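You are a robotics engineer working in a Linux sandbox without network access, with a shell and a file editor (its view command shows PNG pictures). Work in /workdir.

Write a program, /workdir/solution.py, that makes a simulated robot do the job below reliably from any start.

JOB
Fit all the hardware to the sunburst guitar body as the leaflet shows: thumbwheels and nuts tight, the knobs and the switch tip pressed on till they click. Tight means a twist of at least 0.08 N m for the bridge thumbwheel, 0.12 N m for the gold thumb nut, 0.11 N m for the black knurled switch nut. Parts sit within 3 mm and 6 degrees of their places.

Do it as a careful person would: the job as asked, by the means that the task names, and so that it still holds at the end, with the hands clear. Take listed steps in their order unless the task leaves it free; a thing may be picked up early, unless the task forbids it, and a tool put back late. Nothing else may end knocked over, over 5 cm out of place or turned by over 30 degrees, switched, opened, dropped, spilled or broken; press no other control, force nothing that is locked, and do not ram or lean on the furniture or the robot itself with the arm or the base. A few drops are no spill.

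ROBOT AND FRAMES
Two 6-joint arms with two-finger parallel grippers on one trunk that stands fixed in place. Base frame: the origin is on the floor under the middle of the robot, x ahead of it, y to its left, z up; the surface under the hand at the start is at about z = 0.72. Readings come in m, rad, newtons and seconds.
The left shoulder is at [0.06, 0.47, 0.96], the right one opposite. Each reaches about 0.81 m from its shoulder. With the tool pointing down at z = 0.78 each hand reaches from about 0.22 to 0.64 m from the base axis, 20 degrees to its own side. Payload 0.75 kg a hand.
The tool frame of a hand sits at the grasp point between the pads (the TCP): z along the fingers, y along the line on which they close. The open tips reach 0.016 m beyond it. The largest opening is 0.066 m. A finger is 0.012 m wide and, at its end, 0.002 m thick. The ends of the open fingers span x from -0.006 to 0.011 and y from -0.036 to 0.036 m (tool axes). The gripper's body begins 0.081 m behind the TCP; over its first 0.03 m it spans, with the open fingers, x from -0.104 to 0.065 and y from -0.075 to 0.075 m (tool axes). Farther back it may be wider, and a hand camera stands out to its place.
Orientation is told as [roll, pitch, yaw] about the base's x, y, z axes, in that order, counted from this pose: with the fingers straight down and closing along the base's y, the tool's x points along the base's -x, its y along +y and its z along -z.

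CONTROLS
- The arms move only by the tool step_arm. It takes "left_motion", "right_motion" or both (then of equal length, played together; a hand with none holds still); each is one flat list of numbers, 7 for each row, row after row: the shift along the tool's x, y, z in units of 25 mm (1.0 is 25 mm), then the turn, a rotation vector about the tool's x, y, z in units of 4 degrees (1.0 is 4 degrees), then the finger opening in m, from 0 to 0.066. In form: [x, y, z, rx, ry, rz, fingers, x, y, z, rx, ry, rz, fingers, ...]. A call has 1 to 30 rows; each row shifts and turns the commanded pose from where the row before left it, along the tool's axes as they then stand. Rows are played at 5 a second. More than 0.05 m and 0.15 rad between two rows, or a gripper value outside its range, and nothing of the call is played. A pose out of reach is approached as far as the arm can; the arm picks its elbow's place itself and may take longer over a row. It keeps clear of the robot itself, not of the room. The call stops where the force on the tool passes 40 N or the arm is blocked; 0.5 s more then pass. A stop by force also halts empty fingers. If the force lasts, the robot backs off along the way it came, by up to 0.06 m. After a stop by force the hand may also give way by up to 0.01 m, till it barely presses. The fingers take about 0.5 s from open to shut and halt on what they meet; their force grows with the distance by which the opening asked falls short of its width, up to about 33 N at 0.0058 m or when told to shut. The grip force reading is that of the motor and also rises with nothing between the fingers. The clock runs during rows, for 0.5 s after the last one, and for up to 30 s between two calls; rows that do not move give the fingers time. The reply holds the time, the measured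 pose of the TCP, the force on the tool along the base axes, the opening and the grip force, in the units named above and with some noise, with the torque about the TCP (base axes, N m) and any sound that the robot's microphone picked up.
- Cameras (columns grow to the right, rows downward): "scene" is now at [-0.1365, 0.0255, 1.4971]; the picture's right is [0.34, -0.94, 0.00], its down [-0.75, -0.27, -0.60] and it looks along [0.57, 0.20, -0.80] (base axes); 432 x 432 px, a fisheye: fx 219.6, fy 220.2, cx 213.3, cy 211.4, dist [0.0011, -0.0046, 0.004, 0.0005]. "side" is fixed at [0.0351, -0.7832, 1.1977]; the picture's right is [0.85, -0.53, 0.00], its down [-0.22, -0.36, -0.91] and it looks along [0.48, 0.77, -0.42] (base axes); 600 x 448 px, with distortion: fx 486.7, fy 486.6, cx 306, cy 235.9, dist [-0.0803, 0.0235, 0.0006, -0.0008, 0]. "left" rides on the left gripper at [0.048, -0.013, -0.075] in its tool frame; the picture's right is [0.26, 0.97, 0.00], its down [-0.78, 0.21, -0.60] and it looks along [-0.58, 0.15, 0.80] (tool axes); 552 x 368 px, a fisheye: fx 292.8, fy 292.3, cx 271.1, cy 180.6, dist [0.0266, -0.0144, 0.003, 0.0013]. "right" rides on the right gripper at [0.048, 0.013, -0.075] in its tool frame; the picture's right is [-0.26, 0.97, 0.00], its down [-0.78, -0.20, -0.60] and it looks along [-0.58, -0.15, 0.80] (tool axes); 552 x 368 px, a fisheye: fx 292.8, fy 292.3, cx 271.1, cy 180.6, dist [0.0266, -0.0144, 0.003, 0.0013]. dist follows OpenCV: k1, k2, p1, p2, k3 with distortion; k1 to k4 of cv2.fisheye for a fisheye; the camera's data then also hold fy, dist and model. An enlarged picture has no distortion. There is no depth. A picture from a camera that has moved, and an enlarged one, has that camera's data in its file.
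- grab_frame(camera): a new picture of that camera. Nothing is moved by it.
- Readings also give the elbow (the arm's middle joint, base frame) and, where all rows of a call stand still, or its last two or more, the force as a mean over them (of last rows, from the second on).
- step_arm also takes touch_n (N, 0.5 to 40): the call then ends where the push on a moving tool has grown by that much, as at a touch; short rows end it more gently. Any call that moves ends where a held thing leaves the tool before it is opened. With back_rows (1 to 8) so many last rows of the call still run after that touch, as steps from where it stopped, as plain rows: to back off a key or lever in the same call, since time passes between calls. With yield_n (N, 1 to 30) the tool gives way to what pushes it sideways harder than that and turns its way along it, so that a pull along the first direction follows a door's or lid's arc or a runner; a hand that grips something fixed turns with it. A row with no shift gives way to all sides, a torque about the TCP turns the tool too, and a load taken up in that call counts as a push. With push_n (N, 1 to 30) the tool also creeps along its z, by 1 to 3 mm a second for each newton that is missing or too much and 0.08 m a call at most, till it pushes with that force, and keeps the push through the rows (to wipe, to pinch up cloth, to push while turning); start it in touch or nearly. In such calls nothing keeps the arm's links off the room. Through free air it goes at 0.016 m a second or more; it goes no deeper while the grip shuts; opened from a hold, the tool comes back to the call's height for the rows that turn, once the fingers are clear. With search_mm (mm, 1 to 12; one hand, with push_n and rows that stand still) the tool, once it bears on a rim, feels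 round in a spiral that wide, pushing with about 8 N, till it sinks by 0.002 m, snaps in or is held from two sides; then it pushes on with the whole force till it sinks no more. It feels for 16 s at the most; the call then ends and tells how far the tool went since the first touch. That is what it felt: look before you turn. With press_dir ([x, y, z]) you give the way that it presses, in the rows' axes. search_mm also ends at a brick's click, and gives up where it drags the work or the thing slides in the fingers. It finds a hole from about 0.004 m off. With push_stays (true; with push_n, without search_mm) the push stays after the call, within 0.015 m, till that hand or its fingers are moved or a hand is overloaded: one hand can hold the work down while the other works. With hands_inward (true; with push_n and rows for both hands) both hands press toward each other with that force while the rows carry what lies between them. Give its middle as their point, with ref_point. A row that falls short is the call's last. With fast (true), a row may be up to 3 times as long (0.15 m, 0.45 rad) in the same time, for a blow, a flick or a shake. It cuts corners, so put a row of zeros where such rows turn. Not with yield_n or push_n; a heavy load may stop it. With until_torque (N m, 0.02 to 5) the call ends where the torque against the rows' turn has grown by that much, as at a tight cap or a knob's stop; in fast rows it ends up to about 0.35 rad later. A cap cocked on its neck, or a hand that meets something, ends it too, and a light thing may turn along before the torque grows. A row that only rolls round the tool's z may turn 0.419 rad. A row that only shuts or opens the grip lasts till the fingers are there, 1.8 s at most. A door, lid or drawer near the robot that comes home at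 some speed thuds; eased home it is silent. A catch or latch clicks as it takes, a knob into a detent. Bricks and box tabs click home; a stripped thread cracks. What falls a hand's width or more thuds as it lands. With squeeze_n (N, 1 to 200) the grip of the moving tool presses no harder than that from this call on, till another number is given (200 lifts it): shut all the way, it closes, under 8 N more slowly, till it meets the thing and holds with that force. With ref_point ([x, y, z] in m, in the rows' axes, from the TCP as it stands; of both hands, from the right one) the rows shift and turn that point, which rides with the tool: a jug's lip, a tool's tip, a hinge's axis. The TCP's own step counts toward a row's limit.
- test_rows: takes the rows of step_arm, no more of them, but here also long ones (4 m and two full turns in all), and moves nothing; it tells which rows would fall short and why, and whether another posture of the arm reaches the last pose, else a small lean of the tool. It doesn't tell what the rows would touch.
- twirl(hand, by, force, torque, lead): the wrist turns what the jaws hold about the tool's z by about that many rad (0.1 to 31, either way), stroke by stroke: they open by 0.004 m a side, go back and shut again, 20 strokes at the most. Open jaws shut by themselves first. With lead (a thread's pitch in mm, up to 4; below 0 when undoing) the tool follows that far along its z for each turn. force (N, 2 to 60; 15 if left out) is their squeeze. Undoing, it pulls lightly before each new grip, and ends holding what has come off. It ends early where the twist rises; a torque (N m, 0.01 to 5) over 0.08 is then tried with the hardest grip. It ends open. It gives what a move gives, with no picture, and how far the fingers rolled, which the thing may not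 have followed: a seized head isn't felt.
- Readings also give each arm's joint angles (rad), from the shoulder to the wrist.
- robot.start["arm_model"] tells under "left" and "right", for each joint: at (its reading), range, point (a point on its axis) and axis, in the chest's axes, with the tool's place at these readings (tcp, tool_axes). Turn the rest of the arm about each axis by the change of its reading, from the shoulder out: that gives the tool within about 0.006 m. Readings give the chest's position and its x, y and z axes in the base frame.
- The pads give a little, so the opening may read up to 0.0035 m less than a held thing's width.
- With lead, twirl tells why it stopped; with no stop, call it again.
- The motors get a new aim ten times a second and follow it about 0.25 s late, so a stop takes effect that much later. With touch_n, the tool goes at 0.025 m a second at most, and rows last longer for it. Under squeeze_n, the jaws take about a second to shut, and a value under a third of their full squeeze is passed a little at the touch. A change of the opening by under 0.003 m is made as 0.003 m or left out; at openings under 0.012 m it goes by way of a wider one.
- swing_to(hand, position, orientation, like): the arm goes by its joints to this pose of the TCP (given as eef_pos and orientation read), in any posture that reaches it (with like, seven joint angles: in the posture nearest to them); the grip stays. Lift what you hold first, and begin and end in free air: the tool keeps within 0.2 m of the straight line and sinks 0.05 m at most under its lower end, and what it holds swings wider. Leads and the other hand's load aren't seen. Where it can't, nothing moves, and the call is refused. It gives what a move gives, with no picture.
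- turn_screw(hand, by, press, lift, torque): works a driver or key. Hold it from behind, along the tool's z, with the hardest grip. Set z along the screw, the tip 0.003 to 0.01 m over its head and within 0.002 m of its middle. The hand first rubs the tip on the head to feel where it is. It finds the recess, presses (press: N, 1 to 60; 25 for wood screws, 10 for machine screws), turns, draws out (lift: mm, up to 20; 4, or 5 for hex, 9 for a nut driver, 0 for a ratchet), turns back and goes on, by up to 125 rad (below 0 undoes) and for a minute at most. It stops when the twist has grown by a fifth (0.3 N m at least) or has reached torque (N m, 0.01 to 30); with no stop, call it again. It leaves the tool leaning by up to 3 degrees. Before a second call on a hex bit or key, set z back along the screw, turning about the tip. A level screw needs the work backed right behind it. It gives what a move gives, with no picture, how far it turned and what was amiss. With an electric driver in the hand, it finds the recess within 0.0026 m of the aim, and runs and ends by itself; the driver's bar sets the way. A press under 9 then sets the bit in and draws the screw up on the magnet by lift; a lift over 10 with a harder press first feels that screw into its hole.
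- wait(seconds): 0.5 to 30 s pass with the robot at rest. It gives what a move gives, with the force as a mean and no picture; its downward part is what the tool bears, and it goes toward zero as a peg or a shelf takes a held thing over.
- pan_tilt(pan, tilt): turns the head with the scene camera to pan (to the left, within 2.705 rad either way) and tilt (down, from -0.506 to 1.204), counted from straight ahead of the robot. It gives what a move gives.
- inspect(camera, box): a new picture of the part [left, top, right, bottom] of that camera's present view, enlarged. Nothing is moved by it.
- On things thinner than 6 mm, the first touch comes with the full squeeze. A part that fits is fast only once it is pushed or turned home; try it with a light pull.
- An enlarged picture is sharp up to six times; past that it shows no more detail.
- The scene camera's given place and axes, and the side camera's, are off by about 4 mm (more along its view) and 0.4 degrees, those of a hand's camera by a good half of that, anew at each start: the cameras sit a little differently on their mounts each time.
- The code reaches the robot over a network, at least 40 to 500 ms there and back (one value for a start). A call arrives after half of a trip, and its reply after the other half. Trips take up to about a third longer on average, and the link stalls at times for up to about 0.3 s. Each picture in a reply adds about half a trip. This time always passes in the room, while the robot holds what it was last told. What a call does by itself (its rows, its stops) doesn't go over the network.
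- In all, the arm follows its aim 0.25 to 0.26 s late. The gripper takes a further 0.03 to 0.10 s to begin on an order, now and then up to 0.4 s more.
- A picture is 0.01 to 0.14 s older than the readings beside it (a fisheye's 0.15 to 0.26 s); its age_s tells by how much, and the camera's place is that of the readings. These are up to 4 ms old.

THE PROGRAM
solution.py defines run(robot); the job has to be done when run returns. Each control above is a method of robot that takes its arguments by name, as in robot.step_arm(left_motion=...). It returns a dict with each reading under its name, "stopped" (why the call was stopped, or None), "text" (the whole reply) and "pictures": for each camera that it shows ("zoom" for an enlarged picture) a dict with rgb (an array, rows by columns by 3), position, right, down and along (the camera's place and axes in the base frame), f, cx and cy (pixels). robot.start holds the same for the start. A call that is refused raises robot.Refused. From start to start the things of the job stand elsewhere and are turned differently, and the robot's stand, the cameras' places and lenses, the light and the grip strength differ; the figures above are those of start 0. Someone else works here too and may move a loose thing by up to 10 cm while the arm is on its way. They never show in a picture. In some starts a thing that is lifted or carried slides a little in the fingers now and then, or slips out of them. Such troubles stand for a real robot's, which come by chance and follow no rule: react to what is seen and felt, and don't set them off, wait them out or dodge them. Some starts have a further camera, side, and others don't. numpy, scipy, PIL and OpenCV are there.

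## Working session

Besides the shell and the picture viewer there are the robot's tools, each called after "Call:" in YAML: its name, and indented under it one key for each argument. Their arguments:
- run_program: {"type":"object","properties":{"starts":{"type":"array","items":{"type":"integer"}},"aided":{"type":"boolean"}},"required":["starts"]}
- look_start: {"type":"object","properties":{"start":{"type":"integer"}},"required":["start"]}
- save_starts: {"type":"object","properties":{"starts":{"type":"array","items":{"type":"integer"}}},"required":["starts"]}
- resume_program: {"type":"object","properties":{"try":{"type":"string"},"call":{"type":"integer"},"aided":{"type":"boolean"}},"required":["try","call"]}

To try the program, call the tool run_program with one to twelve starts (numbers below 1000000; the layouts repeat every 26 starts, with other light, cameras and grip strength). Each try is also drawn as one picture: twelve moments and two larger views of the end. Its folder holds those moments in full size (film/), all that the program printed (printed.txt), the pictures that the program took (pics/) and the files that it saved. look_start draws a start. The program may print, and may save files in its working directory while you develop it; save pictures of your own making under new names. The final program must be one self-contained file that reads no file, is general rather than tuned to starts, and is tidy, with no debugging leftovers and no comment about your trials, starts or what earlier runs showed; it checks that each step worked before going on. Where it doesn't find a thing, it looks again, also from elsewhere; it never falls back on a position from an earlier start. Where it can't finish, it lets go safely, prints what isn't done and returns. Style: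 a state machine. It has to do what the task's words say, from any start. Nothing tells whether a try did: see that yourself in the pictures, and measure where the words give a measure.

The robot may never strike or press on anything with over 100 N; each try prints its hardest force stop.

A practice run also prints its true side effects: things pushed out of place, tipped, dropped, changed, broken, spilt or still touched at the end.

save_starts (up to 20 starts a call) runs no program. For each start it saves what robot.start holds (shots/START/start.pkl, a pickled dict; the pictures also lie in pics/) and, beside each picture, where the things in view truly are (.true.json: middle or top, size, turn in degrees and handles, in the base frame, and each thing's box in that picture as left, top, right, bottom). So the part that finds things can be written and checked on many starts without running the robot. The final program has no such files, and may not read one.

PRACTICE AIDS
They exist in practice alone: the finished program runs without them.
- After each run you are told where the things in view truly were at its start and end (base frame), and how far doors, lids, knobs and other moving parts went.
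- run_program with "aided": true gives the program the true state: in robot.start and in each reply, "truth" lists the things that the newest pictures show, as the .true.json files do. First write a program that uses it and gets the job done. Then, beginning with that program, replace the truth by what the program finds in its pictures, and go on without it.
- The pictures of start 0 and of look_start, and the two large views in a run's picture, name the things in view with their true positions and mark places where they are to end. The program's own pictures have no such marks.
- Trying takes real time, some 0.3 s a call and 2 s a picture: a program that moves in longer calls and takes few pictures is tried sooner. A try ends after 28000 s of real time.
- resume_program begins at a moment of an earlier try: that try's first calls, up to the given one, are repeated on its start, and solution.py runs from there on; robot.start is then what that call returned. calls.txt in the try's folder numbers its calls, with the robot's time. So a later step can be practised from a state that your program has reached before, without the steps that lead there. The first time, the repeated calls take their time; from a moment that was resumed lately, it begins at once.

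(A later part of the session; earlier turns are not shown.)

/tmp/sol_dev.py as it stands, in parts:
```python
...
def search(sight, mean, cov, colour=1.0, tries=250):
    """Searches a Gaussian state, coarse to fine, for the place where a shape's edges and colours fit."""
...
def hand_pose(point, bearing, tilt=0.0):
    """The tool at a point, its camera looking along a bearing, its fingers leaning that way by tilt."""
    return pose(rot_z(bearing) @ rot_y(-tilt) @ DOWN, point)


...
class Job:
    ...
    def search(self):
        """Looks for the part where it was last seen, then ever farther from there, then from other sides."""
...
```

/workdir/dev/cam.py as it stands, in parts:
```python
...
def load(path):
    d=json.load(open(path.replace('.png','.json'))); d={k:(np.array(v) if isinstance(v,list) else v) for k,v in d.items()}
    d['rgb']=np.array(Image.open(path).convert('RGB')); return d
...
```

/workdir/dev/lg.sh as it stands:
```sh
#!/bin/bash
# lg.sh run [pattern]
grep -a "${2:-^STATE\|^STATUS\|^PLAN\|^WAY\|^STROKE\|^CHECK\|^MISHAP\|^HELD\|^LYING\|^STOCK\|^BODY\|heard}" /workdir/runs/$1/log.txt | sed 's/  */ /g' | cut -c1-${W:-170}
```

View /tmp/m1.png

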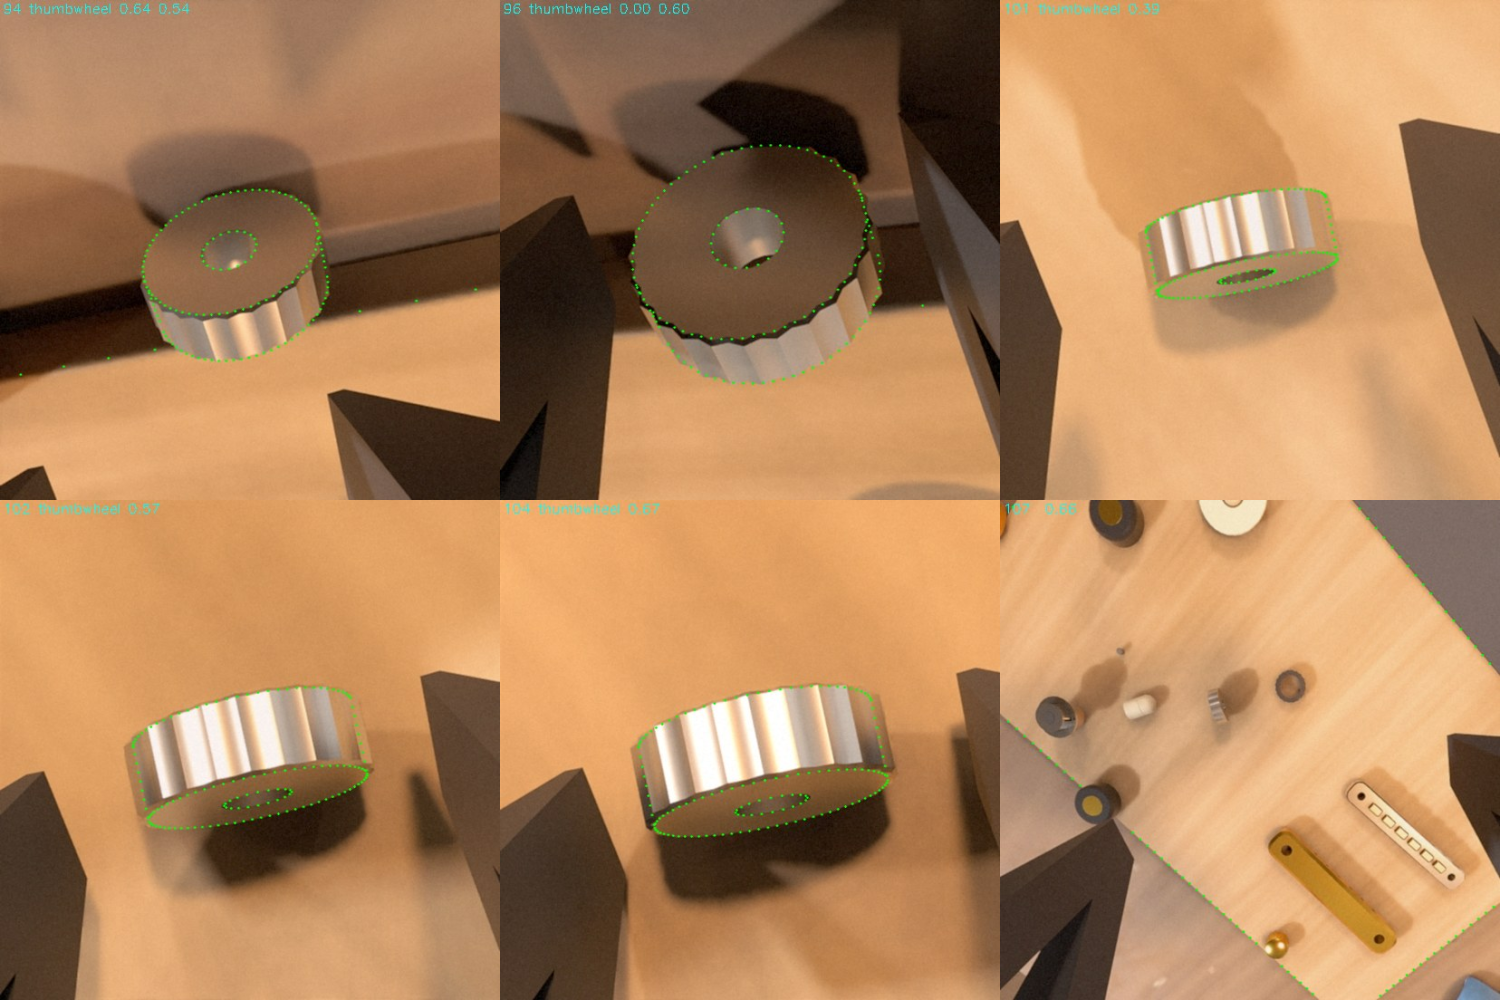

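```bash
cd /workdir && for s in 15 18 25; do echo == $s; W=250 dev/lg.sh 028_start$s '^[LR] t\|^STATUS\|^STATE\|^grasp\|^LYING\|^STROKE\|^NUT\|^PLAN\|^CHECK\|^HELD' | grep -a -B9 "passed its limit" | cut -c1-175; done; python3 - <<'EOF'
import re,glob,numpy as np
F=[]
for f in glob.glob('/workdir/runs/028_*/log.txt'):
    for l in open(f,errors='ignore'):
        m=re.match(r'[LR] t \S+ rows (\d+) miss \[(.*?)\] F \[(.*?)\]',l)
        if m:
            d=np.array(m.group(2).split(),float); F.append((int(m.group(1)),d[2],*map(float,m.group(3).split())))
F=np.array(F); print(len(F), np.percentile(F[:,4],[0,1,50,90,97,99,99.5,99.9]))
for t in (7,8,9,10,12,15,20): m=F[:,4]>t; print(t,m.sum(),np.percentile(F[m,1],[10,50,90]).round(1))
EOF
```

```text
== 15
STROKE 41.4 of 42 free turns 3.22 strain 0 z 4.74 seen [5.8 5.4 5.1]
R t 2900 rows 0 touch F [-2.3 -1.9 1.9] Mz 0.03 gap 24.7 grip 0 
R t 2902 rows 6 miss [ 0.3 -0.1 0.4 -2.3 -2.4 -4.5] F [-9.9 -5.2 3. ] Mz -0.08 gap 24.7 grip 0 {'fast': False} 
NUT [0.1 0.1 4.7] q 0.716
R t 2905 rows 1 miss [-0.2 0.6 -1.2 -1.3 -1.8 1.7] F [13.7 6.5 -5.4] Mz 0.11 gap 24.7 grip 0.2 
R t 2906 rows 0 touch F [12.7 7. -0.5] Mz -0.01 gap 15.6 grip 32.7 
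R t 2908 rows 6 touch [-0.6 -1. -0.1 8.6 13.5 6.3] F [-6.1 -6.9 4.1] Mz 0.06 gap 15.6 grip 32.7 {'until_torque': 0.12} 
STROKE 41.8 of 42 free turns 3.34 strain 0 z 4.60 seen [5.4 5.1 4.7]
R t 2909 rows 0 touch F [-2.4 -2.2 2.2] Mz -0.08 gap 24.5 grip 0.1 
R t 2911 rows 6 miss [ -5. 1.9 -2.1 -26.4 -12.9 -396.6] F [1.4 1.5 0. ] Mz -0.04 gap 24.5 grip 0 stopped in row 5 (right hand): the force on the tool passed its limit at 40 N 
--
R t 3031 rows 0 touch F [12.2 7.4 -0.5] Mz 0.14 gap 15.6 grip 32.6 
R t 3034 rows 7 touch [ 0.7 -1.8 -0.1 1.7 -5.2 -12.7] F [-11.9 -12. 6. ] Mz 0.06 gap 15.5 grip 33 {'until_torque': 0.12} 
STROKE 54.7 of 54 free turns 5.00 strain 0 z 2.93 seen [4.2 3.7 3.2]
R t 3035 rows 0 touch F [-3.1 -2.5 1.3] Mz -0.09 gap 24.5 grip 0.1 
R t 3038 rows 7 miss [ 0.4 1. -0.7 -1.3 2.3 1.7] F [-10.3 -5.7 2.3] Mz -0.08 gap 24.5 grip 0 {'fast': False} 
R t 3039 rows 0 touch F [-11.4 -6.3 3.7] Mz -0.09 gap 15.6 grip 32.9 
R t 3043 rows 7 touch [ 0.2 -3.3 -0.5 -3.3 1.9 -13.2] F [-14.9 -12.1 7. ] Mz 0.07 gap 15.6 grip 33 {'until_torque': 0.12} 
STROKE 54.8 of 54 free turns 5.16 strain 0 z 2.78 seen [4.2 3.7 3.2]
R t 3044 rows 0 touch F [-4.5 -5.4 3.1] Mz -0.13 gap 24.7 grip 0 
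R t 3046 rows 7 miss [ -5. 2.4 -0.3 -16.2 -11.1 -713.4] F [-4.6 -4.4 1.9] Mz 0.05 gap 24.7 grip 0 stopped in row 4 (right hand): the force on the tool passed its limit at 40 N
== 18
STATE CARRY thumb nut tries 2 real 2496 cpu 63.6 pic 230
HELD 14.9 [ 0.7 -0. 0. 2.8 -6.6 -1.1] 0.859
STATE INSERT thumb nut tries 2 real 2498 cpu 63.7 pic 231
L t 1094 rows 18 miss [-3.3 -1.8 -1. -7.6 15.4 -8.6] F [-7.7 6.6 0.3] Mz -0.05 gap 14.9 grip 23.7 
L t 1095 rows 1 miss [-0.8 -0.1 -0.1 0.2 3.9 -2.2] F [ 0.7 -0.2 1.8] Mz 0.09 gap 14.9 grip 24.3 
STATUS xyz [-0.4 -1.1 41.6] axis [0.3 0.3] yaw 29.7 q 0.767
L t 1098 rows 4 miss [-1.1 2.3 -3.1 7.1 4.7 3.6] F [-5.8 5.1 1.8] Mz 0.04 gap 14.9 grip 24.3 
STATUS xyz [-1.1 2.9 25.4] axis [ 0.3 -0.5] yaw 30.2 q 0.814
L t 1099 rows 2 miss [ 1.1 -1.8 0.4 -5. -5.4 2.7] F [-4.2 3.6 1.2] Mz 0.02 gap 14.9 grip 24 
L t 1101 rows 6 touch [ 0.4 -0.4 1.3 -1. -3. -1.2] F [-4.5 4. -1.4] Mz -0.05 gap 14.9 grip 24.3 stopped in row 7 (left hand): the force on the tool passed its limit at 40 N (t
STATE RECOVER thumb nut tries 3 real 2532 cpu 64.1 pic 235
L t 1103 rows 5 miss [ -7.8 2.7 -29.3 26.3 40.5 -9.2] F [ 8.9 -6.3 -20.5] Mz -0.01 gap 14.9 grip 24.5 
STATE CARRY thumb nut tries 3 real 2544 cpu 64.4 pic 237
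HELD 14.9 [ 0.1 -0.1 0.3 20. -13.5 -8. ] 0.789
STATE INSERT thumb nut tries 3 real 2547 cpu 64.5 pic 238
L t 1105 rows 5 miss [ -0.9 -0.1 -20. 18.4 12.9 44.9] F [-6.7 6.6 -4.4] Mz -0.09 gap 14.9 grip 24.8 stopped in row 5 (left hand): the force on the tool passed its limit at 40 
== 25
STATE CARRY switch nut tries 2 real 8913 cpu 837 pic 725
HELD 15.4 [ 1.3 0.1 0.1 4.7 -8.3 -1.3] 0.633
STATE INSERT switch nut tries 2 real 8915 cpu 838 pic 726
L t 3531 rows 16 miss [ -2.3 -0.2 -2.7 -0.4 23.7 -13.6] F [-5.7 6.9 0.1] Mz -0.02 gap 15.4 grip 32.6 
L t 3532 rows 1 miss [-0.9 0.3 0.5 -3. 6.5 -2.3] F [0.8 0. 2.4] Mz 0.04 gap 15.4 grip 32.5 
STATUS xyz [-0.7 0.3 28.7] axis [ 0.8 -0. ] yaw 17.8 q 0.819
L t 3535 rows 4 miss [ 0.3 0.7 -1.5 -0.9 -0.3 1.6] F [-1.5 2. 2.2] Mz 0.02 gap 15.4 grip 33.1 
STATUS xyz [ 0.5 1.1 13.5] axis [0.3 0.2] yaw 18.2 q 0.863
L t 3537 rows 1 miss [ 1.9 -1.9 -0.5 -7.1 -6.7 4.7] F [ 2.4 -3.2 0.9] Mz 0.06 gap 15.4 grip 33.4 
L t 3539 rows 6 touch [ 0.6 -0.5 1.2 1.4 -4.7 -4.5] F [-1.3 0.4 0.6] Mz 0.00 gap 15.4 grip 33.3 stopped in row 3 (left hand): the force on the tool passed its limit at 40 N (t
8302 [-20.5     -5.2      1.       2.6      3.2      3.7      4.4     21.8097]
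7 33 [-1.1  2.   2.3]
8 29 [1.7 2.  2.3]
9 28 [1.7 2.  2.2]
10 27 [1.8 2.  2.2]
12 27 [1.8 2.  2.2]
15 25 [1.8 2.  2.2]
20 11 [1.9 1.9 2.1]
```

```bash
cd /workdir && cat > /tmp/t3.py <<'EOF'
exec(open('/workdir/dev/st.py').read())
from scipy.optimize import least_squares
import re
np.set_printoptions(precision=3)
D=[(d[-1],d[5]) for d in pickle.load(open('/tmp/near.pkl','rb')) if d[9]]; n1=len(D)
for f in glob.glob('/workdir/runs/017_*/*t.pkl'):
    for s,y,z,b,t,gap,r in pickle.load(open(f,'rb')):
        m=re.search(r"short: row 2 \(row 2: the arm would meet the robot's body; short by ([\d.]+) m",r)
        if m and z<.8: D.append((hand_pose((.1+float(m.group(1)),y,z),b,t),gap))
Ts=np.array([d[0] for d in D]); gaps=np.array([d[1] for d in D]); print(n1,len(D))
def dist(p,k=None):
    S=p[2:].reshape(-1,4); out=[]
    for side in (1,-1):
        P=np.broadcast_to(S[:,:3],(len(Ts),len(S),3)).copy(); P[:,:2,1]+=gaps[:,None]*500; P[...,1]*=side
        W=np.einsum('nij,nkj->nki',Ts[:,:3,:3],P)+Ts[:,None,:3,3]*1e3; dx,dz=W[...,0]-p[0],W[...,2]-p[1]
        out.append(np.where((dx>0)&(dz>0),np.hypot(dx,dz),np.maximum(dx,dz))-S[:,3])
    return np.minimum(*out)
res=lambda p:dist(p).min(1)
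p0=np.array([152,820, 3,3,8,12, 0,12,-35,28, 40,0,-85,35, 0,55,-88,30, -40,50,-95,30, -85,45,-110,30, 20,30,-115,35, 0,0,-150,50, 0,0,-200,50.])
rng=np.random.default_rng(0); best=None
for k in range(24):
    st=(p0 if best is None or k%3==0 else best.x)+rng.normal(0,8 if k else 0,len(p0))
    f=least_squares(lambda p:np.r_[res(p),(p-p0)*.06],st,loss='soft_l1',x_scale=5,max_nfev=40)
    if best is None or f.cost<best.cost: best=f
r=res(best.x); print(best.x[:2].round(0)); print(best.x[2:].reshape(-1,4).round(0)); print(np.percentile(r,[0,1,5,25,50,75,95,99,100])); print(np.bincount(dist(best.x).argmin(1)))
near=Ts[:,0,3]<.215; print(np.percentile(r[near],[0,5,25,50,75,95,100]))
for i in np.argsort(-r)[:8]: print(Ts[i][:3,3],Ts[i][:3,2],Ts[i][:3,0],'%.1f'%r[i])
EOF
time python3 /tmp/t3.py
```

```text
490 827
[151. 815.]
[[   1.   22.  -24.   42.]
 [  12.    9.  -31.   19.]
 [  58.    2.  -75.   31.]
 [ -16.   68.  -89.   32.]
 [   1.   39.  -66.   60.]
 [-104.    7. -106.   39.]
 [  16.   67.  -88.   32.]
 [   8.  -31. -149.   50.]
 [   5.   10. -203.   56.]]
[-19.859  -8.259  -4.708  -1.489   0.03    1.378   4.147   7.089  19.706]
[106   0 114  60 402  35 109   1]
[-8.895 -5.159 -1.623  0.165  1.785  4.368  7.147]
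[0.251 0.398 0.78 ] [ 0.  0. -1.] [ 0.716 -0.698  0.   ] 19.7
[0.233 0.493 0.78 ] [ 0.  0. -1.] [-0.994  0.105  0.   ] 16.2
[ 0.232 -0.395  0.75 ] [-0.213 -0.147 -0.966] [ 0.796  0.547 -0.259] 13.6
[0.26  0.557 0.75 ] [ 0.  0. -1.] [0.713 0.701 0.   ] 12.4
[ 0.235 -0.42   0.735] [-0.195 -0.171 -0.966] [ 0.726  0.637 -0.259] 11.7
[0.22  0.552 0.78 ] [ 0.  0. -1.] [-0.999 -0.033  0.   ] 11.0
[ 0.264 -0.48   0.75 ] [ 0.  0. -1.] [0.818 0.575 0.   ] 9.2
[0.289 0.357 0.78 ] [ 0.224 -0.13  -0.966] [ 0.835 -0.485  0.259] 8.6
real	1m0.691s
user	1m0.456s
sys	0m0.082s
```

```bash
cd /workdir; wc -l src/*.py; cat src/a_head.py src/b_geometry.py
```

```text
    16 src/a_head.py
   134 src/b_geometry.py
   194 src/c_shape.py
   297 src/d_models.py
   266 src/e_vision.py
   268 src/f_world.py
   194 src/g_arm.py
   236 src/h_find.py
    71 src/i_survey.py
   281 src/j_plan.py
   305 src/k_handle.py
   348 src/l_job.py
    86 src/y_debug.py
  2696 total
"""Fits the hardware to the sunburst guitar body, in the order of the leaflet."""
import enum
import functools
import math

import cv2
import numpy as np

cv2.setNumThreads(1)
MM = 0.001
DEG = math.pi / 180
UP = np.array([0.0, 0.0, 1.0])


class Mishap(Exception):
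    """Something did not go as planned."""


# ---------------------------------------------------------------- geometry

def unit(v):
    return v / (np.linalg.norm(v, axis=-1, keepdims=True) + 1e-12)


def dot(a, b):
    return (a * b).sum(-1)


def wrap(angle, period=2 * math.pi):
    return (angle + period / 2) % period - period / 2


def rot(vector):
    return cv2.Rodrigues(np.array(vector, float))[0]


def rot_y(angle):
    c, s = math.cos(angle), math.sin(angle)
    return np.array([[c, 0, s], [0, 1, 0], [-s, 0, c]])


def rot_z(angle):
    c, s = math.cos(angle), math.sin(angle)
    return np.array([[c, -s, 0], [s, c, 0], [0, 0, 1]])


def rotvec(R):
    v = np.array([R[2, 1] - R[1, 2], R[0, 2] - R[2, 0], R[1, 0] - R[0, 1]]) / 2
    s, c = math.sqrt(v @ v), (R[0, 0] + R[1, 1] + R[2, 2] - 1) / 2
    if c < -0.9:
        return cv2.Rodrigues(np.ascontiguousarray(R[:3, :3]))[0].ravel()
    return v * math.atan2(s, c) / s if s > 1e-12 else v


def pose(R=None, p=None):
    T = np.eye(4)
    if R is not None:
        T[:3, :3] = R
    if p is not None:
        T[:3, 3] = p
    return T


def shift(x=0.0, y=0.0, z=0.0):
    return pose(p=(x, y, z))


def raised(T, height):
    return shift(z=height) @ T


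def turned_about(T, point, vector):
    return pose(rot(vector), point) @ shift(*-point) @ T


def inv(T):
    return pose(T[:3, :3].T, -T[:3, 3] @ T[:3, :3])


def carry(T, points):
    return points @ T[:3, :3].T + T[:3, 3]


def nudge(x):
    """The pose for a shift and a rotation vector."""
    return pose(rot(x[3:]), x[:3])


def apart(a, b):
    """Shift and rotation vector from pose a to pose b, in the frame they are given in."""
    return np.r_[b[:3, 3] - a[:3, 3], rotvec(b[:3, :3] @ a[:3, :3].T)]


def between(a, b, share):
    d = apart(a, b) * share
    return pose(rot(d[3:]) @ a[:3, :3], a[:3, 3] + d[:3])


def heading(T):
    return math.atan2(T[1, 0] - T[0, 1], T[0, 0] + T[1, 1])


def lean(T):
    return math.acos(min(1.0, max(-1.0, T[2, 2])))


def spread(shifts, turns):
    """A covariance from the standard deviations of three shifts (mm) and three turns (degrees)."""
    return np.diag(np.r_[np.ones(3) * shifts * MM, np.ones(3) * turns * DEG] ** 2)


class Chain:
    """Closed-form kinematics of one arm: waist, shoulder, elbow and a three-axis wrist."""

    def __init__(self, model, chest):
        joints = [0, 1, 3, 4, 5, 6]
        points = np.array(model["point"])[joints] + chest
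        self.shoulder = points[1]
        self.upper = np.linalg.norm(points[2] - points[1])
        self.fore = np.linalg.norm(points[4] - points[2])
        self.hand = np.linalg.norm(np.array(model["tcp"]) + chest - points[4])
        self.kink = math.atan2(0.05955, 0.3)
        self.range = np.array(model["range"])[joints]

    def forward(self, q):
        waist, a, b = rot_z(q[0]), q[1] + self.kink, q[1] + q[2]
        wrist = waist @ (self.upper * math.sin(a) + self.fore * math.sin(b), 0,
                         self.upper * math.cos(a) + self.fore * math.cos(b))
        R = waist @ rot_y(b) @ rot_z(q[3]) @ rot_y(q[4]) @ rot_z(q[5])
        return pose(R, self.shoulder + wrist + self.hand * R[:, 2])

    def wrist(self, T):
        """The wrist as seen from the shoulder, for one pose of the tool or many."""
        return T[..., :3, 3] - self.hand * T[..., :3, 2] - self.shoulder

    def stretch(self, T):
        return np.linalg.norm(self.wrist(T), axis=-1)

    def inverse(self, T):
        """Joint angles for one pose of the tool or many; beyond its reach the arm is stretched."""
        x, y, z = np.moveaxis(self.wrist(T), -1, 0)
        out, waist = np.hypot(x, y), np.arctan2(y, x)
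        cosine = (out * out + z * z - self.upper ** 2 - self.fore ** 2) / (2 * self.upper * self.fore)
        bend = np.arccos(np.clip(cosine, -1, 0.9999))
        a = np.arctan2(out, z) - np.arctan2(self.fore * np.sin(bend), self.upper + self.fore * np.cos(bend))
        c, s, cw, sw = (turn(angle)[..., None] for angle in (a + bend, waist) for turn in (np.cos, np.sin))
        level, across = cw * T[..., 0, :3] + sw * T[..., 1, :3], cw * T[..., 1, :3] - sw * T[..., 0, :3]
        under, along = c * level - s * T[..., 2, :3], s * level + c * T[..., 2, :3]
        return np.stack([waist, a - self.kink, bend + self.kink, np.arctan2(across[..., 2], under[..., 2]),
                         np.arccos(np.clip(along[..., 2], -1, 1)), np.arctan2(along[..., 1], -along[..., 0])], -1)
```

```bash
cd /workdir; cat src/g_arm.py
```

```text
# ---------------------------------------------------------------- arms

SIDES = ("left", "right")
DOWN = np.diag([-1.0, 1.0, -1.0])
OPEN = 0.066
JOINT_STIFFNESS = np.array([43, 265, 227, 10.4, 37, 10.4])


def tool_reading(reply, side):
    roll, pitch, yaw = reply[side + "_orientation"]
    return pose(rot_z(yaw) @ rot_y(pitch) @ rot((roll, 0, 0)) @ DOWN, reply[side + "_eef_pos"])


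def hand_pose(point, bearing, tilt=0.0):
    """The tool at a point, its camera looking along a bearing, its fingers leaning that way by tilt."""
    return pose(rot_z(bearing) @ rot_y(-tilt) @ DOWN, point)


class Arm:
    """One arm. Each joint trails its command by a bias, which is learnt, and by up to its friction band."""

    def __init__(self, robot, world, side):
        self.robot, self.world, self.side, self.chain = robot, world, side, world.chain[side]
        self.joints = self.command = self.chain.inverse(tool_reading(robot.start, side))
        self.bias, self.bias_doubt, self.adrift, self.pushes = np.zeros(6), 9.0, False, False
        self.opening, self.load, self.clicked = OPEN, None, False
        self.note(robot.start)

    def note(self, reply):
        joints = self.chain.inverse(tool_reading(reply, self.side))
        self.world.moved(self.side, joints - self.joints)
        self.bias_doubt += 6 * min(0.5, abs(joints - self.joints).max())
        self.joints = self.world.joints[self.side] = joints
        self.gap = reply[self.side + "_finger_gap"]
        self.listen(reply)
        self.force = np.array(reply[self.side + "_contact_force"])  #D
        self.moment = np.array(reply[self.side + "_moment"])  #D

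    def listen(self, reply):
        """A push fit snaps as it goes home, and pops as it comes off."""
        for line in reply["text"].splitlines():
            if line.startswith("heard"):
                self.clicked = "pop" not in line and (self.clicked or "snap" in line or "click" in line)

    def tool(self):
        return self.world.tool(self.side, self.joints)

    def joints_for(self, T):
        return self.chain.inverse(T) - self.world.offsets(self.side)

    def bearing(self, point):
        return math.atan2(point[1] - self.chain.shoulder[1], point[0] - self.chain.shoulder[0])

    def pushing(self, T, force):
        """The joint angles to aim at so that fingertips that are held fast at a pose push straight down."""
        joints, height = self.joints_for(T), lambda q: carry(self.chain.forward(q), np.array([3, 0, 14]) * MM)[2]
        levers = np.array([height(joints + step) - height(joints) for step in np.eye(6) * 1e-4]) / 1e-4
        return joints - force * levers / JOINT_STIFFNESS

    def row(self, a, b):
        """The shift and the turn, in the units of a row, from one command to the next."""
        step = inv(self.chain.forward(a)) @ self.chain.forward(b)
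        return np.r_[step[:3, 3] / 0.025, rotvec(step) / (4 * DEG)]

    def commands(self, path, longest):
        """Commands that lead the joints through a path, each joint pressed to the edge of its friction band."""
        commands, joints = [self.command], self.joints
        lag = self.command - self.bias - joints
        for goal in path:
            reach, change = math.hypot(*self.chain.wrist(self.chain.forward(goal))[:2]), goal - joints
            band = np.array([2.2, 30 * reach, 6.4, 2.8, 3.7, 2.6]) * 1e-3
            lag, joints = np.clip(lag + band * change * abs(change) / 0.6e-3 ** 2, -band, band), goal
            ahead = goal + self.bias + lag
            length = np.linalg.norm(self.row(commands[-1], ahead).reshape(2, 3), axis=1).max()
            commands += list(np.linspace(commands[-1], ahead, 2 + int(length / longest))[1:])
        return commands[1:]

    def send(self, commands, **options):
        """Runs one call through some commands; gives the reason why it was stopped, if it was."""
        rows = [round(float(value), 5) for a, b in zip([self.command] + commands, commands)
                for value in (*self.row(a, b), self.opening)]
        try:
            reply = self.robot.step_arm(**{self.side + "_motion": rows}, **options)
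        except self.robot.Refused as refusal:
            raise Mishap(str(refusal)) from refusal
        self.note(reply)
        self.reply = reply  #D
        self.command = self.joints if reply["stopped"] else commands[-1]
        self.bias_doubt += 2 * bool(reply["stopped"])
        return reply["stopped"]

    def press(self, force):
        """Pushes straight down, giving way sideways, until the next move. That leaves the command adrift."""
        down, self.pushes = [float(value) for value in -self.chain.forward(self.joints)[2, :3]], force > 1
        stopped = self.send([self.command] * (25 if self.pushes else 15), push_n=force, yield_n=1, press_dir=down)
        note_play(self, self.reply, [], True, {"push": force})  #D
        self.command, self.adrift = self.joints + (0 if stopped else self.bias), True
        if stopped and not self.clicked:
            raise Mishap(stopped)

    def play(self, path, opening=None, rest=0, touching=False, **options):
        """Runs a path of joint angles; tells whether it was ended by the torque that the options name.

        Unless the hand ends touching something, what it misses the path's end by tells the bias or the command.
        """
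        if self.pushes:
            self.press(1)
        self.opening = self.opening if opening is None else min(opening, OPEN)
        commands = self.commands(path, 5.7 if options.get("fast") else 1.95)
        commands += [commands[-1] if commands else self.command] * rest
        for first in range(0, len(commands), 30):
            stopped = self.send(commands[first:first + 30], **options)
            note_play(self, self.reply, path, touching, options)  #D
            if stopped and "until_torque" in options and "torque" in stopped:
                return True
            if stopped:
                raise Mishap(stopped)
        if self.adrift and not touching:
            self.command, self.adrift = self.command + self.joints - path[-1], False
        elif not touching:
            gain = (self.bias_doubt + 0.1) / (self.bias_doubt + 1.1)
            self.bias, self.bias_doubt = self.bias + gain * (path[-1] - self.joints), gain
        if self.load and not self.holds():
            raise Mishap("the part has left the fingers")
        return False

    def holds(self):
        return self.load and self.gap > self.load - 4.5 * MM

    def close_on(self, width, least=None):
        """Shuts the fingers, and checks that they hold something of about that width."""
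        self.play([], 0.0, rest=2, touching=True)
        if not (least or width) - 4.5 * MM < self.gap < width + 2.5 * MM:
            raise Mishap("the fingers closed on %.0f mm, not on %.0f mm" % (self.gap / MM, width / MM))
        self.load, self.bias_doubt = least or width, self.bias_doubt + 0.5

    def let_go(self, opening):
        self.load = None
        self.play([], opening, rest=1, touching=True)

    @staticmethod
    def shares(a, b, pace):
        """How far along a move each row gets; the last rows are shorter."""
        d = apart(a, b)
        count = max(np.linalg.norm(d[:3]) / pace, np.linalg.norm(d[3:]) / min(0.11, 4 * pace), 1)
        steps = np.ones(math.ceil(count))
        if count > 1.5:
            steps = np.r_[0.5, steps[1:], 0.5, 0.2]
        return np.cumsum(steps) / steps.sum()

    def line(self, goal, pace=0.03, start=None):
        """Joint angles along a straight move of the true tool."""
        start = self.tool() if start is None else start
        return [self.joints_for(between(start, goal, share)) for share in self.shares(start, goal, pace)]

    def sweep(self, goal, start=None):
        """Joint angles along a move by the joints that neither sinks nor swings out far ahead."""
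        start = self.tool() if start is None else start
        a, b = self.chain.inverse(start), self.chain.inverse(goal)
        fine = [self.chain.forward(a + (b - a) * share) for share in np.linspace(0, 1, 9)]
        steps = np.array([apart(p, q) for p, q in zip(fine, fine[1:])])
        count = 8 * max(np.linalg.norm(steps[:, :3], axis=1).max() / 0.034, np.linalg.norm(steps[:, 3:], axis=1).max() / 0.115)
        path = []
        for share in self.shares(shift(), shift(count * 0.03), 0.03):
            T = self.chain.forward(a + (b - a) * share)
            T[2, 3] = max(T[2, 3], start[2, 3] + share * (goal[2, 3] - start[2, 3]))
            T[0, 3] = np.clip(T[0, 3], min(start[0, 3], goal[0, 3]), max(start[0, 3], goal[0, 3], 0.5))
            path.append(self.joints_for(T))
        return path

    def go(self, goal, pace=0.03, **options):
        return self.play(self.line(goal, pace), **options)

    def settle(self, goal, slack, pace=0.008):
        """Goes to a pose until the readings lie within a slack of it, which is narrower for the height."""
        for attempt in range(10):
            before = self.tool()
            if self.misses(goal) < slack * (1 + 0.15 * attempt):
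                break
            self.go(goal, pace, rest=1)
            if attempt and self.misses(goal) > 5 * MM and np.linalg.norm(apart(before, self.tool())[:3]) < 1.2 * MM:
                raise Mishap("the hand is held up")

    def misses(self, goal):
        return np.linalg.norm(apart(goal, self.tool())[:5] * (1, 1, 1.4, 0.03, 0.03))

    def picture(self, box=None):
        reply = self.robot.grab_frame(camera=self.side) if box is None else self.robot.inspect(camera=self.side, box=box)
        self.listen(reply)
        view = self.world.view(next(iter(reply["pictures"].values())), self.side, self.gap)
        keep_picture(view, self.world)  #D
        return view
```

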